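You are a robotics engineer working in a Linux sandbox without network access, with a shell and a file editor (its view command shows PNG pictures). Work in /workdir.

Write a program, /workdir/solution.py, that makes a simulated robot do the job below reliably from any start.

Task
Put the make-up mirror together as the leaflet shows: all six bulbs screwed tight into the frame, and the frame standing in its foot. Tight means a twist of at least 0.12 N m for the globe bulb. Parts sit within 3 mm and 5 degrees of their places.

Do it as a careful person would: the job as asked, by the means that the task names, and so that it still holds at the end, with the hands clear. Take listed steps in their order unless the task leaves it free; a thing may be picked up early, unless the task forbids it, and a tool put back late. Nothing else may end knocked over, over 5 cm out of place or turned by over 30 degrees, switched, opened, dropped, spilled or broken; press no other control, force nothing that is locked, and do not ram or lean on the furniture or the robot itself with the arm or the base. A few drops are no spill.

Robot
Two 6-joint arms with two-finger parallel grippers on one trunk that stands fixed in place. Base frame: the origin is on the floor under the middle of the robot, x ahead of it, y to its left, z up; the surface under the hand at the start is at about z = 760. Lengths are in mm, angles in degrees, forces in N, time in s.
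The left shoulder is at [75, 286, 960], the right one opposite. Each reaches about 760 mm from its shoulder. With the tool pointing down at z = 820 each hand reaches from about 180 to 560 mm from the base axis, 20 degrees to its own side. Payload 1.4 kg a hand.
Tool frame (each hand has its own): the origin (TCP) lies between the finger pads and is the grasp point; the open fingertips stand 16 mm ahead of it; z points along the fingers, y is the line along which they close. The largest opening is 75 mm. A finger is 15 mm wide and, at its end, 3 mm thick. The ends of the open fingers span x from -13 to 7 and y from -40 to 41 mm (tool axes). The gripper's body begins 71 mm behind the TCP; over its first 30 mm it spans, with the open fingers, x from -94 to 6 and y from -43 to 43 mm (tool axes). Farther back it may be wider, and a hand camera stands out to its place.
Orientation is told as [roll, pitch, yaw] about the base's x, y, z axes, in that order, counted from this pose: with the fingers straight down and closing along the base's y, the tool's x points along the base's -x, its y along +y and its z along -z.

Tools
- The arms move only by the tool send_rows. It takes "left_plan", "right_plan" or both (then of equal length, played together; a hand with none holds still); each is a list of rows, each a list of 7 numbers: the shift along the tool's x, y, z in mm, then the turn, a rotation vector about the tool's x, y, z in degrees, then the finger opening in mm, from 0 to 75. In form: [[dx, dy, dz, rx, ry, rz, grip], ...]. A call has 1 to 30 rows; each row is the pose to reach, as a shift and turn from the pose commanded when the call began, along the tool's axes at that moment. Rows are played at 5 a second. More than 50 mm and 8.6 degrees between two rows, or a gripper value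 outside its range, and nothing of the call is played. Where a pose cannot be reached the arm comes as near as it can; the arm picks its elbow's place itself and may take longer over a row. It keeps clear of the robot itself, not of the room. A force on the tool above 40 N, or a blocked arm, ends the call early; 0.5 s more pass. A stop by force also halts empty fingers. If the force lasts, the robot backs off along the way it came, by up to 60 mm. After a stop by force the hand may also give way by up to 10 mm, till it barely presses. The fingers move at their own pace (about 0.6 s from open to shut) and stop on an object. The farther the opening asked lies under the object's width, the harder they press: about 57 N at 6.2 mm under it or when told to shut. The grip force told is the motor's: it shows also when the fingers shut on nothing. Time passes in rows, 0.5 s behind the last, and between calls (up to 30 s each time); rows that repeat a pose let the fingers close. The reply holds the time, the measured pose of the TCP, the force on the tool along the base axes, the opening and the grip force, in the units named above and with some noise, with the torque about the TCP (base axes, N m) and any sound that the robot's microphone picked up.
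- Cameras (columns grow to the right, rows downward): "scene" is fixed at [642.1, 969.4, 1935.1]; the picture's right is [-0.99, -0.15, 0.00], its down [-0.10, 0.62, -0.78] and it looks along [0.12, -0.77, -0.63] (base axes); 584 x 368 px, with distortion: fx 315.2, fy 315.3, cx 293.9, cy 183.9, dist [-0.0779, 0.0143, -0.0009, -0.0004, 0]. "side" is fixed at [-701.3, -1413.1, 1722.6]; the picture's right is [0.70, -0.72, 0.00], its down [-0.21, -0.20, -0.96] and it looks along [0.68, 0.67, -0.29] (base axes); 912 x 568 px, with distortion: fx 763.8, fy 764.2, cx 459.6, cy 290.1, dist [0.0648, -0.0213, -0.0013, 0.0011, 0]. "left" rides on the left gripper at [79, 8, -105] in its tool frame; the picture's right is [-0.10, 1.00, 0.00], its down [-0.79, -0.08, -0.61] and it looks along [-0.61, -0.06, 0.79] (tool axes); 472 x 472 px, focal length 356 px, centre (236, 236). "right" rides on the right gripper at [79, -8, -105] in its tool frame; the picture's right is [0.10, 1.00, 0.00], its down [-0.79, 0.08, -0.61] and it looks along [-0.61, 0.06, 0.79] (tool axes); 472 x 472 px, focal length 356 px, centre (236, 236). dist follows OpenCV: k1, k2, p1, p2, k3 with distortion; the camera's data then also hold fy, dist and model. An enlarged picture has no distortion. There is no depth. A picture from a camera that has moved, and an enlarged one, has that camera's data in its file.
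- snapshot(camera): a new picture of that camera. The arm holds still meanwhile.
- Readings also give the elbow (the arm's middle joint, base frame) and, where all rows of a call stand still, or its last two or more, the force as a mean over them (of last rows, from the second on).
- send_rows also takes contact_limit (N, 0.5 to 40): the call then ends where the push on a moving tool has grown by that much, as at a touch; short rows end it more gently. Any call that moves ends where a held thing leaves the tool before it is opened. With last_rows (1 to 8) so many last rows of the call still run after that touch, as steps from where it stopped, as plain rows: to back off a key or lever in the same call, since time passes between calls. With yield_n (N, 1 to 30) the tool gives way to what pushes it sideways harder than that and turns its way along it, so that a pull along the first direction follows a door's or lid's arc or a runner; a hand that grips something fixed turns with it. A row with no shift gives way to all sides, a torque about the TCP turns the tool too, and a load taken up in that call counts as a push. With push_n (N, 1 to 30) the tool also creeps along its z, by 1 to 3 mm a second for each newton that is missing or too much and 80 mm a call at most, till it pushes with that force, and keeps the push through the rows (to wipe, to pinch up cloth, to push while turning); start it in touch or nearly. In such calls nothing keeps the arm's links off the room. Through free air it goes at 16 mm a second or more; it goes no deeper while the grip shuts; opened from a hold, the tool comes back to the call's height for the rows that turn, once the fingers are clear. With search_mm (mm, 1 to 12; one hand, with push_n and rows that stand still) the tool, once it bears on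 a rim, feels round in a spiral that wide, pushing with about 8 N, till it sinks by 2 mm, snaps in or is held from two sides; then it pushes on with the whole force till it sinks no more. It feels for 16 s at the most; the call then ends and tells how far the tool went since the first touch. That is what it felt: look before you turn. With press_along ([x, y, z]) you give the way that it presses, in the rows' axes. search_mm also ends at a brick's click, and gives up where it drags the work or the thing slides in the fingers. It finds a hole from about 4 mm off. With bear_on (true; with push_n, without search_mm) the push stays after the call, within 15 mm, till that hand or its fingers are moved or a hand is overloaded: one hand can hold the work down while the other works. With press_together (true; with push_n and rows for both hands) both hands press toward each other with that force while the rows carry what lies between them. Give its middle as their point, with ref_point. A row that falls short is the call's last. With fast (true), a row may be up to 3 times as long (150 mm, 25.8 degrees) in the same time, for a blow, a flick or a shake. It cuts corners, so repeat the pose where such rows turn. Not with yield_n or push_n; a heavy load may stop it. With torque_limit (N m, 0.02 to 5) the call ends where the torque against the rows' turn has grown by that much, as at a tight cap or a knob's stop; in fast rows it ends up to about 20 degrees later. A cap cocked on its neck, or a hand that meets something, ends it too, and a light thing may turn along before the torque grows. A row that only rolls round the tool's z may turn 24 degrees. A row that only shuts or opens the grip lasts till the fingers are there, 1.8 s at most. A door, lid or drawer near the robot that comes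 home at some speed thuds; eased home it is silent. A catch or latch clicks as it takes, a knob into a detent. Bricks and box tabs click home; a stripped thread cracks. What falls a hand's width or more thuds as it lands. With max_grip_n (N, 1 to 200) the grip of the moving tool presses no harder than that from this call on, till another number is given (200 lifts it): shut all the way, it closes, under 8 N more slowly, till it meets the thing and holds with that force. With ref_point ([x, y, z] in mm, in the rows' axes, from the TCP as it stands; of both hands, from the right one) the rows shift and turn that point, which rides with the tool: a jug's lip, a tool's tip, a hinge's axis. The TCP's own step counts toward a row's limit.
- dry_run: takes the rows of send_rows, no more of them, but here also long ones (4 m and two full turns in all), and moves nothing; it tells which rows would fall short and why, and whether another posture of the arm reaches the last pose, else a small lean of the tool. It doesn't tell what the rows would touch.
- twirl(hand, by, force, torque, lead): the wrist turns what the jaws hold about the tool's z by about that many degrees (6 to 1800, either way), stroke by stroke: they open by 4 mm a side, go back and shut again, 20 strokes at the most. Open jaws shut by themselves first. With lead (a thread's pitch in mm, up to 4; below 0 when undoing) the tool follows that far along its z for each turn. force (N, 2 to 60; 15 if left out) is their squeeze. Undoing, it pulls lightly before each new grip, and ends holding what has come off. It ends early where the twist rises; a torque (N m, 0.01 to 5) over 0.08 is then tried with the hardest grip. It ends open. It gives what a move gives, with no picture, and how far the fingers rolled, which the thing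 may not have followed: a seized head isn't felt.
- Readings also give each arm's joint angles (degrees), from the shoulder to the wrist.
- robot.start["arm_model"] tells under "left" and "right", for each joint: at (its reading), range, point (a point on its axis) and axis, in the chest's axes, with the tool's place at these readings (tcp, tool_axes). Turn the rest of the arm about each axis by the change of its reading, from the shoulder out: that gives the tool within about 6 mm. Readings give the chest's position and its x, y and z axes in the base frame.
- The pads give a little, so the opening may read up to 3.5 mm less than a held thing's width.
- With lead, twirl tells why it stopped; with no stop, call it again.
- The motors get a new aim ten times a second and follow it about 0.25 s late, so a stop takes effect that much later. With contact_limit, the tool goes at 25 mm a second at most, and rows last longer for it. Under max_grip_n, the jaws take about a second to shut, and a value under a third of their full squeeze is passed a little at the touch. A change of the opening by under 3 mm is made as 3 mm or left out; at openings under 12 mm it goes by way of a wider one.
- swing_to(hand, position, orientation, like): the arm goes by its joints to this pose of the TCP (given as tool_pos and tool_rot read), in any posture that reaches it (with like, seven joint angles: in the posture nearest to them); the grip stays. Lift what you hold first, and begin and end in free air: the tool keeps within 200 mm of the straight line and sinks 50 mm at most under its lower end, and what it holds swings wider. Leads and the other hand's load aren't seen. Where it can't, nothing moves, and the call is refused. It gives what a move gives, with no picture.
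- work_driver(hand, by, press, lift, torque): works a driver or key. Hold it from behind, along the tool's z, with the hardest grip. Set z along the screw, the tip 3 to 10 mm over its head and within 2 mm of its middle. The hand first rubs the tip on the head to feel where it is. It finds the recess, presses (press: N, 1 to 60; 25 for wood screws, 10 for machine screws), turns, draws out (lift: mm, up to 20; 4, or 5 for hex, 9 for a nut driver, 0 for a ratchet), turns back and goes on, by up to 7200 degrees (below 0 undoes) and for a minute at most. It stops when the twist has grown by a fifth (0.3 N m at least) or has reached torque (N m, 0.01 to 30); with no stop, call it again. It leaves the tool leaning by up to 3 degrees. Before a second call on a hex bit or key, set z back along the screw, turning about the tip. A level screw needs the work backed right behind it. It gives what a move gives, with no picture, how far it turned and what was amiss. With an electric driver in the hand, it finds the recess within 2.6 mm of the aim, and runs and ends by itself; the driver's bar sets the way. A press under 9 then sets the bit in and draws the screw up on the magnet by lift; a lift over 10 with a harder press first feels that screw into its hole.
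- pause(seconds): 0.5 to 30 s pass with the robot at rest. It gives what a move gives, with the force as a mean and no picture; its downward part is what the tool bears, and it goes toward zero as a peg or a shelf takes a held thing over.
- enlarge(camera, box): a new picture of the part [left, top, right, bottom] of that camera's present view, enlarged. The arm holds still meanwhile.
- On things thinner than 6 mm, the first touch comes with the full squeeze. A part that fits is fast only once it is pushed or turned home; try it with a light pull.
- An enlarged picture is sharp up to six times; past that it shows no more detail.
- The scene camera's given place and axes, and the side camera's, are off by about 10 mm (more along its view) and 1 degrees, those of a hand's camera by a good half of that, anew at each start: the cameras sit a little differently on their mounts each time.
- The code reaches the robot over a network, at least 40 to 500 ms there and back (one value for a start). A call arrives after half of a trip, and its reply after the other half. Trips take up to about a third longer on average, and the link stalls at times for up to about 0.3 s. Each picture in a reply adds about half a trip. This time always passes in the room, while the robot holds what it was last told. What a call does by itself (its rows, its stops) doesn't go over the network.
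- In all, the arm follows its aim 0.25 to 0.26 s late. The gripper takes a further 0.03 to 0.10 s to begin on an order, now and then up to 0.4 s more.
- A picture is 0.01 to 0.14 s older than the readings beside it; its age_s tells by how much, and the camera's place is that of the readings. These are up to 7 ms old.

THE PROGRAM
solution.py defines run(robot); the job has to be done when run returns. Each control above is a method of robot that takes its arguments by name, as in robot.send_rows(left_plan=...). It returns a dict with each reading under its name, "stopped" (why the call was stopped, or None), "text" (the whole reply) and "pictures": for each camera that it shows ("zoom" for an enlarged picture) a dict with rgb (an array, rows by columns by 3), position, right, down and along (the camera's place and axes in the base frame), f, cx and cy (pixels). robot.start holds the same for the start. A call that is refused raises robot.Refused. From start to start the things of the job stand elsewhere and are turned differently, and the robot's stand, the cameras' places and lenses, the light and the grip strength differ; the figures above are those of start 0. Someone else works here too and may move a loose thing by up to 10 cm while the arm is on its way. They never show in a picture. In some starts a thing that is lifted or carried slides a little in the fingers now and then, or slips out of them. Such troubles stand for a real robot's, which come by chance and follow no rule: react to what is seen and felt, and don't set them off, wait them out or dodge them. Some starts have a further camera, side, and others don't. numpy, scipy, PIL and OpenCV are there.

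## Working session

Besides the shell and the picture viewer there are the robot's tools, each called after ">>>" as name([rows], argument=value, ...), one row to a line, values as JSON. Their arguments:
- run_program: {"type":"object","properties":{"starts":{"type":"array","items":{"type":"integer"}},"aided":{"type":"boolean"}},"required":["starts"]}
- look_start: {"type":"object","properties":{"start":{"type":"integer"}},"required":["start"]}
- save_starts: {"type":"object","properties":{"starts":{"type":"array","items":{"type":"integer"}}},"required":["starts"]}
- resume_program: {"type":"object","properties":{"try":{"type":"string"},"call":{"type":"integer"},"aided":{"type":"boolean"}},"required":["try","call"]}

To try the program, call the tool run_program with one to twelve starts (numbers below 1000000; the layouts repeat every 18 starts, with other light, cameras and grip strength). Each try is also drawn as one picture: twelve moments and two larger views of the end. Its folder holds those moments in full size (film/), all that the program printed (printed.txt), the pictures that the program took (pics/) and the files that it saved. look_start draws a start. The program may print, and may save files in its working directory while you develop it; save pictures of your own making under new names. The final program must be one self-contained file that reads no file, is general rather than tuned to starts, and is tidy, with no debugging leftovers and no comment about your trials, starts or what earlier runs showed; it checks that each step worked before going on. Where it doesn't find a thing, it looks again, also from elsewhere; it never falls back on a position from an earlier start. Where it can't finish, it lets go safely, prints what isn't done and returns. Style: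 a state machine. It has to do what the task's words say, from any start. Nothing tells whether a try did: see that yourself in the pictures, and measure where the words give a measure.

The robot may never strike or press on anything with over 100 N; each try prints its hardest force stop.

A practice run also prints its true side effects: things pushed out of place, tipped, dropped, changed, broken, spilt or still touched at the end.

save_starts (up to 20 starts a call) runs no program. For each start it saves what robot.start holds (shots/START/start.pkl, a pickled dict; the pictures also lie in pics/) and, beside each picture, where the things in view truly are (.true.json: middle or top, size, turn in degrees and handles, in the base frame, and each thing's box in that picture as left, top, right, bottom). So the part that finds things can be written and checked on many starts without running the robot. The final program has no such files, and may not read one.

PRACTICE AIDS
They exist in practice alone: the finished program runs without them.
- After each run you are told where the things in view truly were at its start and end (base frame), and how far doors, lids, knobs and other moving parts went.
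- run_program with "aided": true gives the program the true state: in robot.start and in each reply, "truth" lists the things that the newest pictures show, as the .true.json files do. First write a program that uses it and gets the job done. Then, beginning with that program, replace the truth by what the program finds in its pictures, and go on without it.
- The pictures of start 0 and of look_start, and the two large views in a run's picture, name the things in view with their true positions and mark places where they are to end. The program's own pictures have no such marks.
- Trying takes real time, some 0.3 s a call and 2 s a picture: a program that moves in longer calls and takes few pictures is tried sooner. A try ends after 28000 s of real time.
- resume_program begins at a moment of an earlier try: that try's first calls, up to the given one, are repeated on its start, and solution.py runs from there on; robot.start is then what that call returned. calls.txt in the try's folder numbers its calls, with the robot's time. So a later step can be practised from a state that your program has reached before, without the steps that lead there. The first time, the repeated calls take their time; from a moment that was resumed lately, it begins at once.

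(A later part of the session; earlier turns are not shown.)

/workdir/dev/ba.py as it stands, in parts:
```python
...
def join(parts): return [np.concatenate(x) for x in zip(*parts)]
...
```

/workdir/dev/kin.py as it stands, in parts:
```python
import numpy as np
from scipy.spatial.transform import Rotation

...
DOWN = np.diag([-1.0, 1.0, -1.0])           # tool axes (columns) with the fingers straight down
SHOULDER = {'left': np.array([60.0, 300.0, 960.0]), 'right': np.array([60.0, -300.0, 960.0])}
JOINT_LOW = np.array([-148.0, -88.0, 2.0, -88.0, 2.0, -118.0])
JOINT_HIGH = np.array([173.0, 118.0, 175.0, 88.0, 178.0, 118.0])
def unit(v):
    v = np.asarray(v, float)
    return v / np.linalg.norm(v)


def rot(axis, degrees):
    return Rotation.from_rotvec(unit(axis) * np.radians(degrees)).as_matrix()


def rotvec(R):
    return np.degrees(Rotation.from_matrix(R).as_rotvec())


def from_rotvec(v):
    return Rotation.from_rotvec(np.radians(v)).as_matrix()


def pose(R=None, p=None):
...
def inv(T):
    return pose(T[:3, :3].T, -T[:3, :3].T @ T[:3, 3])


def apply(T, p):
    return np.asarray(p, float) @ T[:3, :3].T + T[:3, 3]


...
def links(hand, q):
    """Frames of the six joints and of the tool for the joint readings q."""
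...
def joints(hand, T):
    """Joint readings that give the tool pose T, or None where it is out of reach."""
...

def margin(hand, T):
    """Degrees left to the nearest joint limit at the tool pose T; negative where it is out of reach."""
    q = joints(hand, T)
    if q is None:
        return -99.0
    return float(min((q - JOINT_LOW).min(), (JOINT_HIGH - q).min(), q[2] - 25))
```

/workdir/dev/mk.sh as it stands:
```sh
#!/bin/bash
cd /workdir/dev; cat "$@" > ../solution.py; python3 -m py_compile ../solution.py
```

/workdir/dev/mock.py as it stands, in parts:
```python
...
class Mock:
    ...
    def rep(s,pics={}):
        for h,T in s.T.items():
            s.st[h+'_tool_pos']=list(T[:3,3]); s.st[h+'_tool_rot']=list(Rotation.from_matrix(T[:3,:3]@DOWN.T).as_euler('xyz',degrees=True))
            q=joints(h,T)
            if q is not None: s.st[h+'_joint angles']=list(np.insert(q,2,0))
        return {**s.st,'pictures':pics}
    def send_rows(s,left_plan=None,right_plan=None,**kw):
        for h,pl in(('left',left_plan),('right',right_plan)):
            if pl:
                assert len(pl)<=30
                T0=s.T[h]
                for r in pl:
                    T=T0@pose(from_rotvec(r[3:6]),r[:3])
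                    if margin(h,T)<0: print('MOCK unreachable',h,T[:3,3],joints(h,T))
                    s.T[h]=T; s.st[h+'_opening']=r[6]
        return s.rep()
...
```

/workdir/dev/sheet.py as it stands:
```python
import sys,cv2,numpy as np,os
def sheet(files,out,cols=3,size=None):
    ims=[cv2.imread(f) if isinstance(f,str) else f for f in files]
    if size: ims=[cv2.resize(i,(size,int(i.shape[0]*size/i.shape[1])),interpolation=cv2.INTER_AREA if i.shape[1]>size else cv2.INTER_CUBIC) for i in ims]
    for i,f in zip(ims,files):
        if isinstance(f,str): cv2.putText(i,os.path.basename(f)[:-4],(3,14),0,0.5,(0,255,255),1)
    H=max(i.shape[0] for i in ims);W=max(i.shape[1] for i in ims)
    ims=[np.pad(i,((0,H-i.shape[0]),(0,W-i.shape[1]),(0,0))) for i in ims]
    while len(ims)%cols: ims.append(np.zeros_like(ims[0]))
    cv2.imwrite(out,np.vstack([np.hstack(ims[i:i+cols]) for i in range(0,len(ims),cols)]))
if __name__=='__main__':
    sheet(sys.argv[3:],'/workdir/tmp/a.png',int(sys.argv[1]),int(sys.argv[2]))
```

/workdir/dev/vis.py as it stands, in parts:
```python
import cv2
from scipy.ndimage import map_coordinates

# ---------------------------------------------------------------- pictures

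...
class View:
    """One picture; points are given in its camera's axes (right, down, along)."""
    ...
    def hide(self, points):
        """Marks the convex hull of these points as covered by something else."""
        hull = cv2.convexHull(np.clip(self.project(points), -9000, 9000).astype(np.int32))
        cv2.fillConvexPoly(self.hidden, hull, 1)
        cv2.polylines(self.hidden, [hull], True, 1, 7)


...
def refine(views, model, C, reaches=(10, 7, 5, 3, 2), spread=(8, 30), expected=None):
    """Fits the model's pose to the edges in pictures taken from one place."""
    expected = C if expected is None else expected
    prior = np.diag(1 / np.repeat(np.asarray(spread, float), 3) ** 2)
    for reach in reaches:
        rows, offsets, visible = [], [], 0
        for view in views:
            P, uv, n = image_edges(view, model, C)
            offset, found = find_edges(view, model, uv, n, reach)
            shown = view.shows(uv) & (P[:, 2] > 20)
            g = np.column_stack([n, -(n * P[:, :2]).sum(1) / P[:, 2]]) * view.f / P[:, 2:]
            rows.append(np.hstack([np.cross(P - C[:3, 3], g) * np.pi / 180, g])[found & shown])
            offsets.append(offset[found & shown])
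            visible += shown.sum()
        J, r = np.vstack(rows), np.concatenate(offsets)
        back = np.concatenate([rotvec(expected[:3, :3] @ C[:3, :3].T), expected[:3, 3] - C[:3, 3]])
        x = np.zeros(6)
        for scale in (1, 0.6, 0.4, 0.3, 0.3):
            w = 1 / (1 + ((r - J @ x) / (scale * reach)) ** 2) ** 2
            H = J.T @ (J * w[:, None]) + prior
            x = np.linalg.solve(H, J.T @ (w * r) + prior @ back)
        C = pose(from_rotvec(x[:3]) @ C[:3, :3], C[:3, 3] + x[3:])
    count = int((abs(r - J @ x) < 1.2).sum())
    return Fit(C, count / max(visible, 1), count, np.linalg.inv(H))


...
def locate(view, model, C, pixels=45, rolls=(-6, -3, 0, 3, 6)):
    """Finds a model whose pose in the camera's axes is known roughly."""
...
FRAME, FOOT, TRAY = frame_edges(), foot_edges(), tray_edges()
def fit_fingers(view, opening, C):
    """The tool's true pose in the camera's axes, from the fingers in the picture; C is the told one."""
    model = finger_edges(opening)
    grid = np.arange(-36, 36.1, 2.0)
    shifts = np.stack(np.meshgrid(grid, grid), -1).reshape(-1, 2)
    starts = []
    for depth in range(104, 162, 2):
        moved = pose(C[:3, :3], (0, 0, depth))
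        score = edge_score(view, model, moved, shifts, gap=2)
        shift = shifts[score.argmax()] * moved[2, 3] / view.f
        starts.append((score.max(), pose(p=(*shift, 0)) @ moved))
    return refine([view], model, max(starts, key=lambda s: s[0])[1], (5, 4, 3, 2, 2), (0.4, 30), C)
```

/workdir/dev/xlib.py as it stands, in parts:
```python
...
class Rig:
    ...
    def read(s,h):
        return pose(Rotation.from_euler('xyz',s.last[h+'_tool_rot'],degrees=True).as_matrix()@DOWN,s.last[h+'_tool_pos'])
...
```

```bash
cd /workdir/dev && python3 - <<'E'
s=open('kin.py').read()
s=s.replace('''def rot(axis, degrees):
    return Rotation.from_rotvec(unit(axis) * np.radians(degrees)).as_matrix()
''','''def rot(axis, degrees):
    return from_rotvec(unit(axis) * degrees)
''')
s=s.replace('''    return Rotation.from_rotvec(np.radians(v)).as_matrix()
''','''    return cv2.Rodrigues(np.radians(np.asarray(v, float)))[0]
''')
s=s.replace('import numpy as np\n','import cv2\nimport numpy as np\nfrom scipy.ndimage import map_coordinates\n')
s=s.replace('''def apply(T, p):''','''def nudge(x):
    """The pose for a small turn (degrees) and shift (mm), given as six numbers."""
    return pose(from_rotvec(x[:3]), x[3:])


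def difference(A, B):
    """The turn and shift, in the outer axes, that take the pose B to A."""
    return np.concatenate([rotvec(A[:3, :3] @ B[:3, :3].T), A[:3, 3] - B[:3, 3]])


def moved(T, x):
    """The pose T turned about its own origin and shifted, in the outer axes."""
    return pose(from_rotvec(x[:3]) @ T[:3, :3], T[:3, 3] + x[3:])


def apply(T, p):''')
open('kin.py','w').write(s)
s=open('vis.py').read().replace('import cv2\nfrom scipy.ndimage import map_coordinates\n','\n')
s=s.replace("moved = pose(C[:3, :3], (0, 0, depth))","trial = pose(C[:3, :3], (0, 0, depth))").replace("model, moved, shifts","model, trial, shifts").replace("* moved[2, 3]","* trial[2, 3]").replace("@ moved))","@ trial))")
s=s.replace("back = np.concatenate([rotvec(expected[:3, :3] @ C[:3, :3].T), expected[:3, 3] - C[:3, 3]])","back = difference(expected, C)")
s=s.replace("C = pose(from_rotvec(x[:3]) @ C[:3, :3], C[:3, 3] + x[3:])","C = moved(C, x)")
open('vis.py','w').write(s)
E
cat > world.py <<'E'


# ---------------------------------------------------------------- where things are

class World:
    """A Kalman filter over the errors of both arms' readings and the poses of the landmarks."""

    ARM_SPREAD = np.repeat([2.5, 2.5, 1.0, 8.0, 0.6, 0.8], 3)   # joints, shoulder turn and shift, tool turn and shift
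    ARMS = {'left': slice(0, 18), 'right': slice(18, 36)}
    MARKS = {'foot': slice(36, 42), 'frame': slice(42, 48), 'tray': slice(48, 54)}

    def __init__(self):
        self.x = np.zeros(54)
        self.P = np.diag(np.concatenate([self.ARM_SPREAD, self.ARM_SPREAD, np.ones(18)]) ** 2)
        self.nominal = {}

    def _errors(self, hand, x):
        a = (self.x if x is None else x)[self.ARMS[hand]]
        return a[:6], pose(p=SHOULDER[hand]) @ nudge(a[6:12]) @ pose(p=-SHOULDER[hand]), nudge(a[12:])

    def tool(self, hand, q, x=None):
        """The true pose of the tool at the joint readings q."""
        offsets, base, tip = self._errors(hand, x)
        return base @ links(hand, q + offsets)[-1] @ tip

    def readings(self, hand, T):
        """The joint readings at which the tool truly has the pose T, or None."""
        offsets, base, tip = self._errors(hand, None)
        q = joints(hand, inv(base) @ T @ inv(tip))
        return None if q is None else q - offsets

    def place(self, name, T, spread):
        """Starts a landmark anew at about this pose."""
        s = self.MARKS[name]
        self.nominal[name], self.x[s], self.P[s], self.P[:, s] = T, 0, 0, 0
        self.P[s, s] = np.diag(np.square(spread))

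    def mark(self, name, x=None):
        return moved(self.nominal[name], (self.x if x is None else x)[self.MARKS[name]])

    def observe(self, hand, q, eye, name, fit, gate=6.0):
        """Takes in a landmark's pose as a hand camera saw it, unless it is more than gate
        standard deviations off; returns that distance."""
        def miss(x):
            return difference(fit.C, eye @ inv(self.tool(hand, q, x)) @ self.mark(name, x))

        lever = np.eye(6)
        lever[3:, :3] = np.radians(np.cross(np.eye(3), fit.C[:3, 3] - eye[:3, 3]).T)
        noise = 2 * fit.covariance + lever @ np.diag(np.repeat([0.12, 0.4], 3) ** 2) @ lever.T
        x = self.x
        for _ in range(3):
            r, H = miss(x), np.zeros((6, len(x)))
            for i in np.r_[self.ARMS[hand], self.MARKS[name]]:
                H[:, i] = (r - miss(x + 0.01 * np.eye(len(x))[i])) / 0.01
            r = r + H @ (x - self.x)
            weight = np.linalg.inv(H @ self.P @ H.T + noise)
            gain = self.P @ H.T @ weight
            x = self.x + gain @ r
        distance = float(np.sqrt(r @ weight @ r))
        if distance < gate:
            self.x, self.P = x, self.P - gain @ H @ self.P
            self.P = (self.P + self.P.T) / 2
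        return distance
E
cat > arm.py <<'E'


# ---------------------------------------------------------------- the arms

FRICTION_LAG = np.array([0.27, 0.5, 0.45, 0.4, 0.42, 0.4])   # degrees by which a moving joint trails its aim
JOINT_FINE = np.array([0.03, 0.03, 0.03, 0.06, 0.08, 0.15])


class Trouble(Exception):
    """A step did not come off."""


class Link:
    """The robot's controls, and the newest readings."""

    def __init__(self, robot):
        self.robot, self.now = robot, dict(robot.start)

    def call(self, name, **arguments):
        reply = getattr(self.robot, name)(**arguments)
        self.now.update(reply)
        return reply


class Arm:
    """One arm with its hand camera. Poses are true ones: the errors of the readings and the
    joints' friction are made up for."""

    def __init__(self, link, world, hand):
        self.link, self.world, self.hand = link, world, hand
        self.aim = self.q                    # the joint angles last commanded
        self.way = np.zeros(6)               # the way in which each joint was last driven
        self.grip = 75.0
        self.eye = None                      # the tool's pose in the camera's axes

    def reading(self, name):
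        return self.link.now[f'{self.hand}_{name}']

    @property
    def told(self):
        return pose(Rotation.from_euler('xyz', self.reading('tool_rot'), degrees=True).as_matrix() @ DOWN,
                    self.reading('tool_pos'))

    @property
    def q(self):
        q = joints(self.hand, self.told)
        return np.delete(self.reading('joint angles'), 2) if q is None else q

    @property
    def tool(self):
        return self.world.tool(self.hand, self.q)

    @property
    def camera(self):
        return self.tool @ inv(self.eye)

    @property
    def opening(self):
        return self.reading('opening')

    def margin(self, T):
        return joint_margin(self.world.readings(self.hand, T))

    def solve(self, T):
        q = self.world.readings(self.hand, T)
        if joint_margin(q) < -1:
            raise Trouble(f'the {self.hand} hand cannot reach {T[:3, 3].round()}')
        return q

    def play(self, aims, grips=None, **options):
        """Commands these joint angles, a row each; returns why it was stopped, or None."""
        grips = [self.grip] * len(aims) if grips is None else grips
        for i in range(0, len(aims), 30):
            origin = inv(links(self.hand, self.aim)[-1])
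            steps = [origin @ links(self.hand, q)[-1] for q in aims[i:i + 30]]
            plan = [[*map(float, S[:3, 3]), *map(float, rotvec(S[:3, :3])), float(g)] for S, g in zip(steps, grips[i:])]
            stopped = self.link.call('send_rows', **{f'{self.hand}_plan': plan}, **options)['stopped']
            self.aim, self.grip = aims[i:i + 30][-1], plan[-1][6]
            if stopped:
                self.aim, self.way = self.q, np.zeros(6)
                return stopped
        return None

    def follow(self, path, hold=0, **options):
        """Runs through these joint readings, with each aim ahead by its joint's friction."""
        aims, last = [], self.q
        sag = self.aim - last - self.way * FRICTION_LAG
        for q in path:
            self.way = np.where(abs(q - last) > JOINT_FINE, np.sign(q - last), self.way)
            aims.append(q + sag + self.way * FRICTION_LAG)
            last = q
        return self.play(aims + aims[-1:] * hold, **options)

    def line(self, T, step=30.0, turn=6.0, **options):
        """Moves the TCP along a straight line to the pose T."""
        start = self.tool
        d = difference(T, start)
        n = int(max(np.linalg.norm(d[3:]) / step, np.linalg.norm(d[:3]) / turn)) + 1
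        return self.follow([self.solve(moved(start, d * k / n)) for k in range(1, n + 1)], **options)

    def swing(self, T, step=35.0, turn=6.5, **options):
        """Moves to the pose T with all joints turning evenly."""
        a, b = self.q, self.solve(T)
        poses = [links(self.hand, q)[-1] for q in np.linspace(a, b, 21)]
        d = np.array([difference(A, B) for A, B in zip(poses[1:], poses)])
        n = int(20 * max(np.linalg.norm(d[:, 3:], axis=1).max() / step, np.linalg.norm(d[:, :3], axis=1).max() / turn)) + 1
        return self.follow(list(np.linspace(a, b, n + 1)[1:]), **options)

    def settle(self, T, point=(0, 0, 0), within=0.5, tries=6):
        """Corrects until a point of the tool is where the pose T puts it; returns the distance left."""
        for attempt in range(tries + 1):
            left = np.linalg.norm(apply(T, point) - apply(self.tool, point))
            if attempt == tries or (left < within and np.linalg.norm(difference(T, self.tool)[:3]) < within):
                return left
            self.follow([self.solve(T)])

    def set_grip(self, opening, **options):
        return self.play([self.aim], [opening], **options)

    def view(self):
        view = View(self.link.call('snapshot', camera=self.hand)['pictures'][self.hand])
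        if self.eye is None:
            self.eye = fit_fingers(view, self.opening, inv(view.told) @ self.told).C
        for side in (1, -1):
            finger = (FINGER + [0, self.opening / 2, 0]) * [1, side, 1]
            view.hide(apply(self.eye, finger[:6]))
            view.hide(apply(self.eye, finger[[0, 3, 4, 5, 6, 7]]))
        view.hide(apply(self.eye, [[x, y, z] for x in (-94, 4) for y in (-70, 70) for z in (-62, -75)]))
        return view


FINGER = np.array([[-8, 0, 16], [5, 0, 17], [5, 3, 17], [6, 8, -11], [6, 0, -71], [-94, 0, -71], [6, 32, -60], [-94, 8, -71.0]])
E
python3 - <<'E'
s=open('/workdir/dev/kin.py').read()
i=s.index('def margin')
s=s[:i]+'''def joint_margin(q):
    """Degrees left to the nearest joint limit; negative where a pose is out of reach."""
    return -99.0 if q is None else float(min((q - JOINT_LOW).min(), (JOINT_HIGH - q).min(), q[2] - 25))
'''
open('/workdir/dev/kin.py','w').write(s)
E
cat > xl.py <<'E'
# experiment helpers
import pickle
np.set_printoptions(precision=2,suppress=True,linewidth=200)
LYING=np.column_stack([-Z,X,-Y])
MODELS={'foot':FOOT,'frame':FRAME,'tray':TRAY}
class LogLink(Link):
    def __init__(s,r): super().__init__(r); s.log=[]
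    def call(s,name,**kw):
        r=super().call(name,**kw)
        e={k:v for k,v in s.now.items() if k not in('pictures','arm_model')}; e.update(call=name,kw=kw); s.log.append(e)
        extra=[l for l in r['text'].split('\n') if not l.startswith(('time_s','left_','right_','chest','left joints','right joints','truth'))]
        if r['stopped'] or (extra and name not in('snapshot','enlarge')): print('  #',len(s.log),name,'STOP' if r['stopped'] else '',r['stopped'],' | '.join(extra)[:400])
        return r
def down(p,yaw=0,tilt=0): return pose(rot(Z,yaw)@rot(Y,-tilt)@DOWN,p)
def aimat(arm,target,dist,yaw,tilt,row=110,mar=4):
    while tilt<80:
        R=rot(Z,yaw)@rot(Y,-tilt)@DOWN
        a=np.radians(37.7)+np.arctan((row-236)/356)
        p=np.array(target)-R@(np.array([79,0,-105])+dist*np.array([-np.sin(a),0,np.cos(a)]))
        if arm.margin(pose(R,p))>mar: return pose(R,p)
        tilt+=3
class G:
    def __init__(s,robot):
        s.link=LogLink(robot); s.w=World(); s.L=Arm(s.link,s.w,'left'); s.R=Arm(s.link,s.w,'right'); s.r=robot
    def mark(s,a,name,v=None,gate=99):
        v=v or a.view(); f=locate(v,MODELS[name],inv(a.camera)@s.w.mark(name))
        d=s.w.observe(a.hand,a.q,a.eye,name,f,gate)
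        print(f'  mark #{len(s.link.log)} {a.hand} {name} share {f.share:.2f} n {f.count} dist {d:.1f} res',difference(a.camera@f.C,s.w.mark(name)))
        return f
    def show(s,a,tag='',T=None):
        print(f"{tag} #{len(s.link.log)} t={s.link.now['time_s']} {a.hand}",a.tool[:3,3],'' if T is None else difference(a.tool,T),'lag',a.aim-a.q,'F',a.reading('ft_force'),'M',a.reading('moment'),'open',a.opening,a.reading('grasp_force'))
    def things(s,n): return [t for t in s.link.now['truth'] if n in t['name']]
    def zoom(s,c,p,size):
        k=s.r.start['pictures'].get(c) or s.link.call('snapshot',camera=c)['pictures'][c]
        d=np.array(p)-k['position']; z=d@k['along']
        u=k['cx']+k['f']*(d@k['right'])/z; v=k['cy']+k['f']*(d@k['down'])/z; r=k['f']*size/z/2
        return s.link.call('enlarge',camera=c,box=[int(b) for b in(u-r*1.58,v-r,u+r*1.58,v+r)])
    def state(s,**k):
        return dict(x=s.w.x,P=s.w.P,nominal=s.w.nominal,**{a.hand:dict(aim=a.aim,way=a.way,grip=a.grip,eye=a.eye) for a in(s.L,s.R)},**k)
    def keep(s,tag,**k):
        pickle.dump(s.state(**k),open(f'state_{tag}.pkl','wb')); print('KEEP',tag,'call',len(s.link.log))
    def restore(s,d):
        s.w.x,s.w.P,s.w.nominal=d['x'],d['P'],d['nominal']
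        for a in(s.L,s.R): vars(a).update(d[a.hand])
def run(robot):
    g=G(robot)
    try: main(g)
    finally: pickle.dump(g.link.log,open('log.pkl','wb')); g.keep('end')
E
cat > e3.py <<'E'
def main(g):
    L,R,w=g.L,g.R,g.w
    fr=np.array(g.things('frame')[0]['centre']); B=fr+[0,238,0]
    sp=[.2,.2,.3,1,1,.5]
    w.place('frame',pose(LYING,(fr[0],fr[1]-22.5,812)),sp); w.place('foot',pose(None,(B[0]+60,B[1],769)),sp)
    L.view();R.view()
    F=w.mark('frame')[:3,3]; O=w.mark('foot')[:3,3]+[0,0,20]
    for yaw,tilt in((-60,35),(-20,30),(-50,10)):
        L.swing(aimat(L,O,270,yaw,tilt)); g.mark(L,'foot')
    L.swing(down([330,250,1000]))
    R.swing(aimat(R,O,270,30,30)); g.mark(R,'foot')
    for yaw,tilt in((30,10),(0,30),(-50,10)):
        R.swing(aimat(R,F,290,yaw,tilt,130)); g.mark(R,'frame')
    # collar grip
    GR=pose(rot(Y,-70)@DOWN,(0,0,0)); GR[:3,3]=np.array([-10.3,-68,0])-GR[:3,:3]@[-1.5,0,15.5]
    T=w.mark('frame')@GR
    R.grip=45.
    R.swing(moved(T,[0,0,0,0,0,70])); g.mark(R,'frame')
    T=w.mark('frame')@GR
    R.line(moved(T,[0,0,0,0,0,20]),step=15)
    for i in range(4):
        g.show(R,'hover',moved(T,[0,0,0,0,0,20])); R.settle(moved(T,[0,0,0,0,0,20]),within=.1,tries=1)
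    g.mark(R,'frame'); T=w.mark('frame')@GR
    R.line(T,step=6)
    for i in range(3):
        g.show(R,'down',T); R.settle(T,within=.1,tries=1)
    g.mark(R,'frame')
    g.keep('atcollar')
    R.set_grip(0); g.show(R,'shut',T); v=R.view()
    f=locate(v,FRAME,inv(R.camera)@w.mark('frame')); H=inv(R.eye)@f.C; print('inhand',f.share,f.count,difference(inv(H),GR))
    g.zoom('side',F,350)
    for dz in(15,40):
        R.line(moved(T,[0,0,0,0,0,dz]),step=6); g.link.call('pause',seconds=1); g.show(R,'lift',moved(T,[0,0,0,0,0,dz]))
        f=locate(R.view(),FRAME,R.eye@H); H=inv(R.eye)@f.C; print('inhand',f.share,f.count,difference(inv(H),GR))
    g.zoom('side',F,350)
    R.line(moved(T,[0,0,0,0,0,163]),step=15)
    S=pose(None,(B[0]+20,B[1]-220,985))
    R.swing(S@GR,step=20,turn=4); g.link.call('pause',seconds=1); g.show(R,'stand',S@GR)
    f=locate(R.view(),FRAME,R.eye@H); H=inv(R.eye)@f.C; print('inhand',f.share,f.count,difference(inv(H),GR))
    g.zoom('side',S[:3,3],450)
    S=w.mark('foot')@pose(None,(0,0,32+150+15))
    R.line(moved(S,[0,0,0,0,0,15])@inv(H),step=20); R.settle(S@inv(H)); g.show(R,'over',S@inv(H))
    L.swing(aimat(L,O+[0,0,30],230,-50,45,row=100)); v=L.view(); g.mark(L,'foot',v)
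    for i in range(3):
        f=locate(v,FRAME,inv(L.camera)@R.tool@H); o=locate(v,FOOT,inv(L.camera)@w.mark('foot'))
        print('seen',f.share,f.count,o.share,difference(inv(o.C)@f.C@pose(None,(0,0,-150)),pose(None,(0,0,32))),'believed',difference(inv(w.mark('foot'))@R.tool@H@pose(None,(0,0,-150)),pose(None,(0,0,32))))
        if i<2: L.swing(aimat(L,O+[0,0,30],230,(-30,-70)[i],45,row=100)); v=L.view(); g.mark(L,'foot',v)
    g.zoom('side',S[:3,3],450)
    g.keep('over',H=H)
E
sed -i 's/q=joints(h,T)/q=joints(h,T)/; s/if margin(h,T)<0/if joint_margin(joints(h,T))<0/' mock.py
./mk.sh kin.py vis.py world.py arm.py xl.py e3.py && timeout 300 python3 mock.py 0 | tail -30
```

```text
  mark #4 left foot share 0.14 n 26 dist 2.8 res [ 1.77 -0.46  0.05 -2.78  5.73  3.92]
  mark #6 left foot share 0.32 n 51 dist 14.5 res [  8.87   5.79   5.53 -34.15  11.4   34.96]
  mark #8 left foot share 0.09 n 16 dist 15.0 res [ -4.2    3.9    2.12  16.76   6.24 -22.76]
  mark #11 right foot share 0.06 n 13 dist 3.3 res [ -0.54   4.73   4.93 -15.23  -5.01   9.49]
  mark #13 right frame share 0.09 n 38 dist 6.3 res [-0.57  2.06 -0.56  0.96  0.44  0.61]
  mark #15 right frame share 0.06 n 27 dist 15.3 res [ 0.13 -1.8  -0.22 -0.45 -0.2   3.04]
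  mark #17 right frame share 0.09 n 38 dist 9.6 res [ 2.74 -5.09  3.39 -2.24 -7.92 -4.28]
  mark #19 right frame share 0.12 n 24 dist 9.8 res [ 0.13 -7.34 -0.84  1.01 -0.6  10.35]
hover #20 t=0.0 right [ 352.14 -332.31  859.7 ] [-0.31 -0.86  0.52  5.74  0.28  2.7 ] lag [-0. -0.  0.  0.  0.  0.] F [0.4, 0.0, 0.6] M [0.04, -0.01, 0.02] open 45.0 0.0
hover #21 t=0.0 right [ 340.64 -332.75  854.4 ] [ 0.32  0.85 -0.52 -5.76 -0.16 -2.6 ] lag [-0. -0.  0.  0.  0. -0.] F [0.4, 0.0, 0.6] M [0.04, -0.01, 0.02] open 45.0 0.0
hover #22 t=0.0 right [ 352.14 -332.31  859.7 ] [-0.31 -0.86  0.52  5.74  0.28  2.7 ] lag [-0. -0.  0. -0.  0. -0.] F [0.4, 0.0, 0.6] M [0.04, -0.01, 0.02] open 45.0 0.0
hover #23 t=0.0 right [ 340.64 -332.75  854.4 ] [ 0.32  0.85 -0.52 -5.76 -0.16 -2.6 ] lag [-0. -0.  0.  0.  0. -0.] F [0.4, 0.0, 0.6] M [0.04, -0.01, 0.02] open 45.0 0.0
  mark #25 right frame share 0.14 n 19 dist 28.1 res [ -0.93 -13.26   0.85   3.77   2.11  18.79]
down #26 t=0.0 right [ 340.62 -332.28  836.33] [-0.35  1.1   0.11 -3.83 -0.4  -0.39] lag [-0. -0.  0.  0.  0. -0.] F [0.4, 0.0, 0.6] M [0.04, -0.01, 0.02] open 45.0 0.0
down #27 t=0.0 right [ 348.27 -331.49  837.18] [ 0.35 -1.1  -0.1   3.81  0.4   0.47] lag [-0. -0.  0.  0.  0. -0.] F [0.4, 0.0, 0.6] M [0.04, -0.01, 0.02] open 45.0 0.0
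down #28 t=0.0 right [ 340.62 -332.28  836.33] [-0.35  1.1   0.11 -3.83 -0.4  -0.39] lag [-0. -0.  0.  0.  0. -0.] F [0.4, 0.0, 0.6] M [0.04, -0.01, 0.02] open 45.0 0.0
  mark #30 right frame share 0.10 n 11 dist 36.4 res [ -3.42 -19.61   4.99   4.82   5.11  17.66]
KEEP atcollar call 30
shut #31 t=0.0 right [ 330.52 -332.66  832.9 ] [ -1.64  -4.81  -1.75 -13.94  -0.77  -3.82] lag [-0. -0.  0.  0.  0. -0.] F [0.4, 0.0, 0.6] M [0.04, -0.01, 0.02] open 0.0 0.0
inhand 0.15079365079365079 19 [ 13.23 -13.09   1.44  -9.43 -19.14  -6.93]
lift #35 t=0.0 right [ 340.62 -331.92  851.63] [-0.24  1.13  0.14 -3.84 -0.03 -0.09] lag [-0. -0.  0.  0.  0. -0.] F [0.4, 0.0, 0.6] M [0.04, -0.01, 0.02] open 0.0 0.0
inhand 0.1440677966101695 17 [ 12.99 -14.08   2.24  -4.54 -18.51  -4.74]
lift #38 t=0.0 right [ 346.75 -334.03  882.83] [ 0.06 -1.29 -0.65  2.3  -2.14  6.12] lag [-0. -0.  0.  0.  0. -0.] F [0.4, 0.0, 0.6] M [0.04, -0.01, 0.02] open 0.0 0.0
inhand 0.13333333333333333 16 [ 10.55  -9.98   3.54  -5.51 -20.49  -3.53]
KEEP end call 40Traceback (most recent call last):
  File "/workdir/dev/mock.py", line 34, in <module>
    runpy.run_path('/workdir/solution.py')['run'](Mock(int(sys.argv[1])))
    ~~~~~~~~~~~~~~~~~~~~~~~~~~~~~~~~~~~~~~~~~~~~~^^^^^^^^^^^^^^^^^^^^^^^^
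  File "/workdir/solution.py", line 612, in run
    try: main(g)
         ~~~~^^^
  File "/workdir/solution.py", line 649, in main
    R.line(moved(T,[0,0,0,0,0,163]),step=15)
    ~~~~~~^^^^^^^^^^^^^^^^^^^^^^^^^^^^^^^^^^
  File "/workdir/solution.py", line 532, in line
    return self.follow([self.solve(moved(start, d * k / n)) for k in range(1, n + 1)], **options)
                        ~~~~~~~~~~^^^^^^^^^^^^^^^^^^^^^^^^^
  File "/workdir/solution.py", line 500, in solve
    raise Trouble(f'the {self.hand} hand cannot reach {T[:3, 3].round()}')
<run_path>.Trouble: the right hand cannot reach [ 345. -332.  985.]
```

```bash
cd /workdir/dev && cat > r1.py <<'E'
from kin import *
np.set_printoptions(precision=0,suppress=True,linewidth=200)
LYING=np.column_stack([-Z,X,-Y])
for tilt in(10,20,30,40):
  GR=pose(rot(Y,-90+tilt)@DOWN,(0,0,0)); GR[:3,3]=np.array([-10.3,-68,0])-GR[:3,:3]@[-1.5,0,15.5]
  print('tilt',tilt,(LYING@GR[:3,:3])[:,2]*100)
  for B in((365,-120),(365,80),(565,-120),(565,80),(415,-70)):
    F=pose(LYING,(B[0],B[1]-260.5,812))
    m=[joint_margin(joints('right',moved(F,[0,0,0,0,0,dz])@GR)) for dz in(0,40,80,120,160)]
    m2=[joint_margin(joints('right',pose(None,(B[0]+60,B[1],z))@GR)) for z in(921,960,985)]
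    print(B,np.array(m),np.array(m2),joints('right',F@GR),joints('right',pose(None,(B[0]+60,B[1],960))@GR))
E
python3 r1.py
```

```text
tilt 10 [  0.  17. -98.]
(365, -120) [42. 33. 24. 14.  5.] [11. 15. 19.] [-33.  14. 125.  46.  82.  57.] [ 31. -15. 160. -44. 121.   6.]
(365, 80) [17. 17. 17. 17. 12.] [30. 30. 30.] [ 11.   4. 137.  36.  80. 101.] [ 60.  16. 126. -33. 148.  16.]
(565, -120) [ 22.  15.   6.  -5. -99.] [39. 47. 52.] [-19.  50.  68.  66.  81.  70.] [ 16.  24. 118. -41. 106.   3.]
(565, 80) [22. 22. 17.  7. -4.] [50. 50. 50.] [ 6. 43. 80. 56. 80. 96.] [ 39.  41.  88. -26. 128.   8.]
(415, -70) [43. 34. 25. 16.  7.] [26. 29. 32.] [-20.  18. 120.  45.  81.  70.] [ 35.   2. 146. -46. 124.   7.]
tilt 20 [  0.  34. -94.]
(365, -120) [37. 28. 19. 10.  1.] [19. 25. 29.] [-38.  21. 120.  51.  74.  51.] [ 29. -18. 150. -20. 118.  11.]
(365, 80) [24. 24. 24. 24. 15.] [36. 36. 36.] [  4.   6. 140.  32.  70.  94.] [ 58.  14. 117.  -6. 142.  28.]
(565, -120) [ 17.   9.   0. -12. -99.] [59. 66. 69.] [-23.  56.  61.  71.  72.  66.] [ 16.  22. 109. -20. 105.   5.]
(565, 80) [26. 26. 20. 11.  1.] [53. 52. 48.] [ 2. 44. 82. 53. 70. 92.] [ 38.  42.  77.  -4. 125.  15.]
(415, -70) [40. 31. 22. 13.  5.] [34. 38. 42.] [-25.  23. 117.  48.  72.  64.] [ 33.  -1. 137. -22. 121.  13.]
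tilt 30 [  0.  50. -87.]
(365, -120) [31. 23. 14.  6. -3.] [29. 35. 40.] [-41.  29. 115.  57.  68.  45.] [ 27. -16. 140.  -1. 113.  14.]
(365, 80) [30. 30. 30. 27. 17.] [43. 43. 43.] [ -2.  11. 141.  30.  60.  88.] [ 55.  15. 106.  14. 135.  36.]
(565, -120) [  9.   2.  -7. -99. -99.] [73. 72. 68.] [-25.  63.  53.  79.  63.  61.] [ 15.  24.  97.  -0. 103.   8.]
(565, 80) [29. 29. 22. 14.  5.] [42. 36. 30.] [-1. 46. 83. 51. 60. 89.] [ 37.  46.  61.  19. 121.  20.]
(415, -70) [35. 27. 19. 10.  1.] [43. 49. 53.] [-29.  30. 113.  53.  64.  58.] [ 31.  -0. 126.  -2. 117.  17.]
tilt 40 [  0.  64. -77.]
(365, -120) [24. 17.  9.  0. -8.] [39. 46. 51.] [-44.  38. 109.  64.  63.  38.] [ 25. -11. 129.  15. 109.  17.]
(365, 80) [34. 37. 37. 28. 18.] [51. 51. 51.] [ -7.  17. 141.  28.  50.  81.] [ 52.  18.  95.  31. 127.  40.]
(565, -120) [ -1.  -8. -21. -99. -99.] [63. 56. 51.] [-28.  72.  40.  89.  55.  56.] [ 14.  30.  81.  20. 101.   9.]
(565, 80) [33. 31. 24. 16.  7.] [ 20.   4. -99.] [-4. 50. 83. 51. 50. 85.] [ 35.  59.  29.  48. 116.  24.]
(415, -70) [29. 22. 14.  6. -3.] [54. 60. 65.] [-32.  37. 108.  59.  57.  51.] [ 29.   4. 115.  16. 112.  20.]
```

```bash
cd /workdir/dev && cat > r1.py <<'E'
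from kin import *
np.set_printoptions(precision=0,suppress=True,linewidth=200)
LYING=np.column_stack([-Z,X,-Y])
C=np.array([-15,-68,0.])
for tilt in(10,20,):
  GR=pose(rot(Y,-90+tilt)@DOWN,(0,0,0)); GR[:3,3]=np.array([-10.3,-68,0])-GR[:3,:3]@[-1.5,0,15.5]
  for B in((365,-120),(365,80),(565,-120),(565,80),(415,-70)):
    F=pose(LYING,(B[0],B[1]-260.5,812))
    A=moved(F,[0,0,0,0,0,55])
    S=pose(None,(B[0]+45,B[1]-150,985))
    M=pose(rot(Y,-50)@LYING,(0,0,0)); M[:3,3]=np.array([B[0]-20,B[1]-250,945])-M[:3,:3]@C
    for W in([A,S],[A,M,S]):
      Q=[joints('right',w@GR) for w in W]
      P=np.vstack([np.linspace(a,b,15) for a,b in zip(Q,Q[1:])])
      pts=np.array([[x,y,z] for x in(-8,8) for y,z in((-90,-105),(90,-105),(-90,105),(90,105),(-25,-150),(25,-150))])
      pp=np.array([apply(links('right',q)[-1]@inv(GR),pts) for q in P])
      print(tilt,B,len(W),'margin',round(min(map(joint_margin,P))),'low',pp[...,2].min().round(),'far',(pp[...,0].max()-B[0]).round())
E
python3 r1.py
```

```text
10 (365, -120) 2 margin 12 low 802.0 far 153.0
10 (365, -120) 3 margin 12 low 826.0 far 124.0
10 (365, 80) 2 margin 17 low 787.0 far 151.0
10 (365, 80) 3 margin 15 low 834.0 far 117.0
10 (565, -120) 2 margin 12 low 796.0 far 167.0
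10 (565, -120) 3 margin 12 low 831.0 far 132.0
10 (565, 80) 2 margin 22 low 792.0 far 156.0
10 (565, 80) 3 margin 22 low 833.0 far 125.0
10 (415, -70) 2 margin 19 low 792.0 far 154.0
10 (415, -70) 3 margin 19 low 829.0 far 124.0
20 (365, -120) 2 margin 22 low 800.0 far 142.0
20 (365, -120) 3 margin 22 low 822.0 far 123.0
20 (365, 80) 2 margin 24 low 785.0 far 139.0
20 (365, 80) 3 margin 17 low 833.0 far 116.0
20 (565, -120) 2 margin 6 low 798.0 far 152.0
20 (565, -120) 3 margin 6 low 830.0 far 133.0
20 (565, 80) 2 margin 25 low 793.0 far 140.0
20 (565, 80) 3 margin 25 low 833.0 far 124.0
20 (415, -70) 2 margin 28 low 792.0 far 141.0
20 (415, -70) 3 margin 28 low 826.0 far 125.0
```

```bash
cd /workdir/dev && python3 - <<'E'
s=open('e3.py').read()
s=s.replace('''    R.line(moved(T,[0,0,0,0,0,163]),step=15)
    S=pose(None,(B[0]+20,B[1]-220,985))
''','''    R.line(moved(T,[0,0,0,0,0,55]),step=15)
    M=pose(rot(Y,-50)@LYING,(0,0,0)); M[:3,3]=np.array([B[0]-20,B[1]-250,945])-M[:3,:3]@[-15,-68,0]
    R.swing(M@GR,step=20,turn=4)
    S=pose(None,(B[0]+45,B[1]-150,985))
''')
open('e3.py','w').write(s)
E
./mk.sh kin.py vis.py world.py arm.py xl.py e3.py
```

```text
(no output)
```

>>> run_program(starts=[0], aided=true)

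```text
start 0: the program ran to its end; ended at 74 s after 60 calls; force stops 0; side effects: glam frame is still touched; picture: runs/007_start0/film.png
truly, at the start (base frame, mm): pink mirror frame middle [415.0, -308.0, 818.0], turned 180.0 degrees; globe bulb middle [417.0, 321.0, 782.0], turned 10.0 degrees; globe bulb middle [315.0, 122.0, 783.0], turned -58.0 degrees; globe bulb middle [320.0, 279.0, 785.0], turned 38.0 degrees; globe bulb middle [499.0, 134.0, 783.0], turned 52.0 degrees; globe bulb middle [381.0, -57.0, 786.0], turned 96.0 degrees; globe bulb middle [317.0, -59.0, 786.0], turned -93.0 degrees; mirror kit board middle [415.0, -70.0, 782.0], turned -90.0 degrees; pink mirror foot middle [475.0, -70.0, 785.0], turned -90.0 degrees; mirror kit leaflet middle [643.0, -70.0, 893.0], turned -90.0 degrees
truly, at the end (base frame, mm): pink mirror frame middle [355.0, -108.0, 884.0], turned 10.0 degrees; globe bulb middle [417.0, 321.0, 783.0], turned 12.0 degrees; globe bulb middle [315.0, 122.0, 783.0], turned -59.0 degrees; globe bulb middle [320.0, 279.0, 786.0], turned 39.0 degrees; globe bulb middle [499.0, 134.0, 783.0], turned 52.0 degrees; globe bulb middle [381.0, -57.0, 786.0], turned 96.0 degrees; globe bulb middle [317.0, -59.0, 786.0], turned -93.0 degrees; mirror kit board middle [415.0, -70.0, 782.0], turned -90.0 degrees; pink mirror foot middle [475.0, -70.0, 785.0], turned -90.0 degrees; mirror kit leaflet middle [660.0, -85.0, 893.0], turned -93.0 degrees; eye pencil middle [769.0, -168.0, 835.0], turned -89.0 degrees; lip crayon middle [794.0, -167.0, 827.0], turned -91.0 degrees; lipstick cap middle [787.0, -69.0, 816.0], turned 172.0 degrees; blusher brush middle [814.0, -171.0, 833.0], turned -89.0 degrees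; lipstick cap middle [788.0, -44.0, 806.0], turned 174.0 degrees; lipstick cap middle [812.0, -48.0, 808.0], turned 169.0 degrees
1.7] M [0.04, -0.01, -0.02] open 44.8 0.2
  mark #30 right frame share 0.69 n 92 dist 3.6 res [-0.73 -0.29  0.09  0.45 -0.71 -0.59]
KEEP atcollar call 30
shut #31 t=36.5 right [ 345.93 -334.17  838.68] [ 0.32  0.28 -0.68 -0.85  1.21  1.25] lag [-0.29 -0.31  0.24 -1.2   0.83  0.54] F [1.9, -0.1, 1.1] M [0.06, 0.09, 0.07] open 22.4 56.4
inhand 0.66 66 [ 0.51  0.8  -0.54 -2.17  0.31 -1.03]
lift #35 t=40.0 right [ 344.04 -338.35  843.22] [-1.08  1.05  0.07 -2.73 -2.97 -9.21] lag [-0.22 -1.38 -1.14  0.68 -0.59 -0.35] F [1.1, 1.2, -5.5] M [0.09, 0.08, -0.07] open 22.4 56.6
inhand 0.63 63 [ 0.52  0.78 -0.55 -2.24  0.3  -1.08]
lift #38 t=44.0 right [ 344.7  -337.98  876.3 ] [-0.98  0.66  0.04 -2.07 -2.61 -1.12] lag [-0.16 -1.32 -1.09  0.4  -2.6  -0.44] F [0.2, 0.2, -4.9] M [-0.14, 0.17, 0.0] open 22.4 56.6
inhand 0.68 68 [ 0.55  0.91 -0.39 -2.15  0.22 -0.93]
stand #44 t=56.8 right [ 430.92 -282.36  980.  ] [ 0.87  1.98  2.09 -3.7   5.64 -8.89] lag [ 0.39 -1.24 -0.61 -4.13  0.17  0.61] F [2.6, -1.7, -2.9] M [-0.16, 0.13, 0.06] open 22.4 57.4
inhand 0.6732673267326733 68 [ 0.53  0.65 -0.57 -2.26  0.06 -1.25]
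over #53 t=65.0 right [ 446.67 -135.53  967.6 ] [ 0.13  0.25  0.34 -0.98  1.46 -1.1 ] lag [ 0.13 -1.56 -1.55 -3.36 -0.12  1.26] F [-0.5, -1.8, -4.4] M [-0.22, 0.12, -0.03] open 22.4 57.0
  # 54 send_rows  None the left forearm leant on something, up to 6 N
  mark #55 left foot share 0.80 n 8 dist 1.3 res [ 0.19 -0.08 -0.41 -0.56 -1.16 -0.16]
seen 0.0 0 0.7272727272727273 [ -3.03   1.2   -2.54  -1.43 -23.18   6.76] believed [ -2.66   1.22  -2.96  -2.08 -23.41   6.19]
  # 56 send_rows  None left hand out of reach, approached as far as the arm can: row 3 (row 3: the arm would meet the other arm; short by 9.0 mm and 1.0 degrees) | the left forearm leant on something, up to 14 N
  mark #57 left foot share 0.81 n 29 dist 0.8 res [ 0.03 -0.   -0.07  0.21 -0.35  0.08]
seen 0.0 0 0.7777777777777778 [ -7.47   5.54  -3.19 -26.61 -50.73 -16.7 ] believed [ -7.41   5.54  -3.25 -26.53 -50.72 -16.62]
  # 58 send_rows STOP stopped in row 7 (right hand): the held thing left the tool; the commanded pose is now the measured one stopped in row 7 (right hand): the held thing left the tool; the commanded pose is now the measured one
  mark #59 left foot share 0.88 n 116 dist 2.5 res [ 0.03 -0.05 -0.3  -0.32 -0.58  0.4 ]
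seen 0.23376623376623376 18 0.8787878787878788 [ 0.11 -6.22 -2.72 35.33  0.91 32.59] believed [ 1.7  -2.5  -0.46  9.92  5.41 33.19]
KEEP over call 60
KEEP end call 60
```

```bash
cd /workdir/dev && head -32 ../runs/007_start0/printed.txt; P=../runs/007_start0/pics; ls $P/*.png | xargs -n1 basename | tr '\n' ' '; python3 sheet.py 4 470 $P/030_right.png $P/032_right.png $P/033_zoom.png $P/040_zoom.png $P/045_right.png $P/046_zoom.png $P/055_left.png $P/057_left.png $P/059_left.png $P/060_zoom.png
```

```text
  mark #4 left foot share 0.98 n 200 dist 1.3 res [ 0.01 -0.05  0.04  0.03 -0.01 -0.01]
  # 5 send_rows  None left hand out of reach, approached as far as the arm can: row 7 (row 7: the arm would meet the other arm; short by 9.0 mm and 5.0 degrees)
  mark #6 left foot share 0.99 n 198 dist 1.5 res [-0.05  0.19 -0.04 -0.21 -0.02  0.2 ]
  # 7 send_rows  None left hand out of reach, approached as far as the arm can: row 1 (row 1: the arm would meet the other arm; short by 11.0 mm and 6.0 degrees)
  mark #8 left foot share 0.98 n 197 dist 0.6 res [-0.03  0.12 -0.03 -0.13 -0.01  0.18]
  mark #11 right foot share 0.99 n 202 dist 0.5 res [-0.03  0.03 -0.02 -0.03 -0.01  0.02]
  mark #13 right frame share 0.83 n 347 dist 1.7 res [-0.09 -0.03 -0.05 -0.05 -0.08 -0.02]
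  mark #15 right frame share 0.77 n 361 dist 2.5 res [-0.01  0.02  0.15  0.29 -0.09 -0.18]
  mark #17 right frame share 0.87 n 363 dist 2.5 res [ 0.01  0.07  0.1  -0.25 -0.27 -0.06]
  mark #19 right frame share 0.86 n 284 dist 4.7 res [ 0.41  0.11 -0.2  -0.67 -0.31  0.16]
hover #20 t=26.4 right [ 347.29 -336.31  856.09] [ 0.06  0.14 -0.24  0.5  -0.94 -1.33] lag [-0.15  0.21  0.62 -0.43 -0.45  0.32] F [-0.5, -0.1, 2.8] M [-0.02, 0.11, 0.07] open 45.1 0.2
hover #21 t=27.2 right [ 345.4  -333.72  856.08] [ 0.26  0.52 -0.01 -1.4   1.66 -1.33] lag [ 0.24 -1.03  0.47  0.24 -0.41  0.15] F [0.6, -1.3, -0.5] M [-0.05, 0.0, 0.0] open 45.1 0.1
hover #22 t=28.1 right [ 348.34 -336.73  858.79] [-0.06 -0.71  0.25  1.54 -1.35  1.38] lag [-0.13 -0.86 -0.26 -0.38 -0.23 -0.16] F [1.6, -1.1, -3.1] M [-0.02, 0.05, -0.01] open 45.1 0.1
hover #23 t=28.9 right [ 346.08 -335.31  857.57] [-0.15  0.24 -0.11 -0.71  0.07  0.15] lag [0.37 0.25 0.59 0.26 0.4  0.44] F [1.6, -0.4, 3.0] M [0.09, 0.03, 0.02] open 45.1 0.1
  mark #25 right frame share 0.67 n 121 dist 2.2 res [ 0.26 -0.38 -0.   -0.22 -0.39  0.  ]
down #26 t=31.8 right [ 345.71 -334.01  837.97] [ 0.32  0.37  0.21 -1.06  1.37  0.54] lag [-0.19  0.31  0.62 -0.76 -0.42 -0.16] F [-0.3, -0.7, 3.5] M [-0.08, 0.06, 0.01] open 45.1 0.1
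down #27 t=32.6 right [ 345.6  -334.89  838.06] [ 0.12 -0.01  0.08 -1.17  0.48  0.64] lag [-0.15 -0.46  0.4  -0.85  0.51 -0.01] F [3.9, -1.3, 0.2] M [-0.09, 0.04, 0.01] open 45.1 0.0
down #28 t=33.4 right [ 346.09 -333.6   837.77] [ 0.21  0.08  0.51 -0.68  1.77  0.34] lag [ 0.16  0.49 -0.45 -1.11  0.62  0.29] F [-4.7, 1.2, 1.7] M [0.04, -0.01, -0.02] open 44.8 0.2
  mark #30 right frame share 0.69 n 92 dist 3.6 res [-0.73 -0.29  0.09  0.45 -0.71 -0.59]
KEEP atcollar call 30
shut #31 t=36.5 right [ 345.93 -334.17  838.68] [ 0.32  0.28 -0.68 -0.85  1.21  1.25] lag [-0.29 -0.31  0.24 -1.2   0.83  0.54] F [1.9, -0.1, 1.1] M [0.06, 0.09, 0.07] open 22.4 56.4
inhand 0.66 66 [ 0.51  0.8  -0.54 -2.17  0.31 -1.03]
lift #35 t=40.0 right [ 344.04 -338.35  843.22] [-1.08  1.05  0.07 -2.73 -2.97 -9.21] lag [-0.22 -1.38 -1.14  0.68 -0.59 -0.35] F [1.1, 1.2, -5.5] M [0.09, 0.08, -0.07] open 22.4 56.6
inhand 0.63 63 [ 0.52  0.78 -0.55 -2.24  0.3  -1.08]
lift #38 t=44.0 right [ 344.7  -337.98  876.3 ] [-0.98  0.66  0.04 -2.07 -2.61 -1.12] lag [-0.16 -1.32 -1.09  0.4  -2.6  -0.44] F [0.2, 0.2, -4.9] M [-0.14, 0.17, 0.0] open 22.4 56.6
inhand 0.68 68 [ 0.55  0.91 -0.39 -2.15  0.22 -0.93]
stand #44 t=56.8 right [ 430.92 -282.36  980.  ] [ 0.87  1.98  2.09 -3.7   5.64 -8.89] lag [ 0.39 -1.24 -0.61 -4.13  0.17  0.61] F [2.6, -1.7, -2.9] M [-0.16, 0.13, 0.06] open 22.4 57.4
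inhand 0.6732673267326733 68 [ 0.53  0.65 -0.57 -2.26  0.06 -1.25]
over #53 t=65.0 right [ 446.67 -135.53  967.6 ] [ 0.13  0.25  0.34 -0.98  1.46 -1.1 ] lag [ 0.13 -1.56 -1.55 -3.36 -0.12  1.26] F [-0.5, -1.8, -4.4] M [-0.22, 0.12, -0.03] open 22.4 57.0
  # 54 send_rows  None the left forearm leant on something, up to 6 N
  mark #55 left foot share 0.80 n 8 dist 1.3 res [ 0.19 -0.08 -0.41 -0.56 -1.16 -0.16]
seen 0.0 0 0.7272727272727273 [ -3.03   1.2   -2.54  -1.43 -23.18   6.76] believed [ -2.66   1.22  -2.96  -2.08 -23.41   6.19]
000_left.png 000_right.png 000_scene.png 000_side.png 001_left.png 002_right.png 004_left.png 007_left.png 009_left.png 013_right.png 015_right.png 018_right.png 020_right.png 023_right.png 030_right.png 035_right.png 038_right.png 039_zoom.png 042_right.png 046_right.png 047_zoom.png 054_right.png 055_zoom.png 066_left.png 068_left.png 071_left.png 072_zoom.png [ WARN:0@0.022] global loadsave.cpp:275 findDecoder imread_('../runs/007_start0/pics/032_right.png'): can't open/read file: check file path/integrity
[ WARN:0@0.022] global loadsave.cpp:275 findDecoder imread_('../runs/007_start0/pics/033_zoom.png'): can't open/read file: check file path/integrity
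[ WARN:0@0.022] global loadsave.cpp:275 findDecoder imread_('../runs/007_start0/pics/040_zoom.png'): can't open/read file: check file path/integrity
[ WARN:0@0.022] global loadsave.cpp:275 findDecoder imread_('../runs/007_start0/pics/045_right.png'): can't open/read file: check file path/integrity
[ WARN:0@0.022] global loadsave.cpp:275 findDecoder imread_('../runs/007_start0/pics/046_zoom.png'): can't open/read file: check file path/integrity
[ WARN:0@0.022] global loadsave.cpp:275 findDecoder imread_('../runs/007_start0/pics/055_left.png'): can't open/read file: check file path/integrity
[ WARN:0@0.022] global loadsave.cpp:275 findDecoder imread_('../runs/007_start0/pics/057_left.png'): can't open/read file: check file path/integrity
[ WARN:0@0.022] global loadsave.cpp:275 findDecoder imread_('../runs/007_start0/pics/059_left.png'): can't open/read file: check file path/integrity
[ WARN:0@0.022] global loadsave.cpp:275 findDecoder imread_('../runs/007_start0/pics/060_zoom.png'): can't open/read file: check file path/integrity
Traceback (most recent call last):
  File "/workdir/dev/sheet.py", line 12, in <module>
    sheet(sys.argv[3:],'/workdir/tmp/a.png',int(sys.argv[1]),int(sys.argv[2]))
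    ~~~~~^^^^^^^^^^^^^^^^^^^^^^^^^^^^^^^^^^^^^^^^^^^^^^^^^^^^^^^^^^^^^^^^^^^^^
  File "/workdir/dev/sheet.py", line 4, in sheet
    if size: ims=[cv2.resize(i,(size,int(i.shape[0]*size/i.shape[1])),interpolation=cv2.INTER_AREA if i.shape[1]>size else cv2.INTER_CUBIC) for i in ims]
                                         ^^^^^^^
AttributeError: 'NoneType' object has no attribute 'shape'
```

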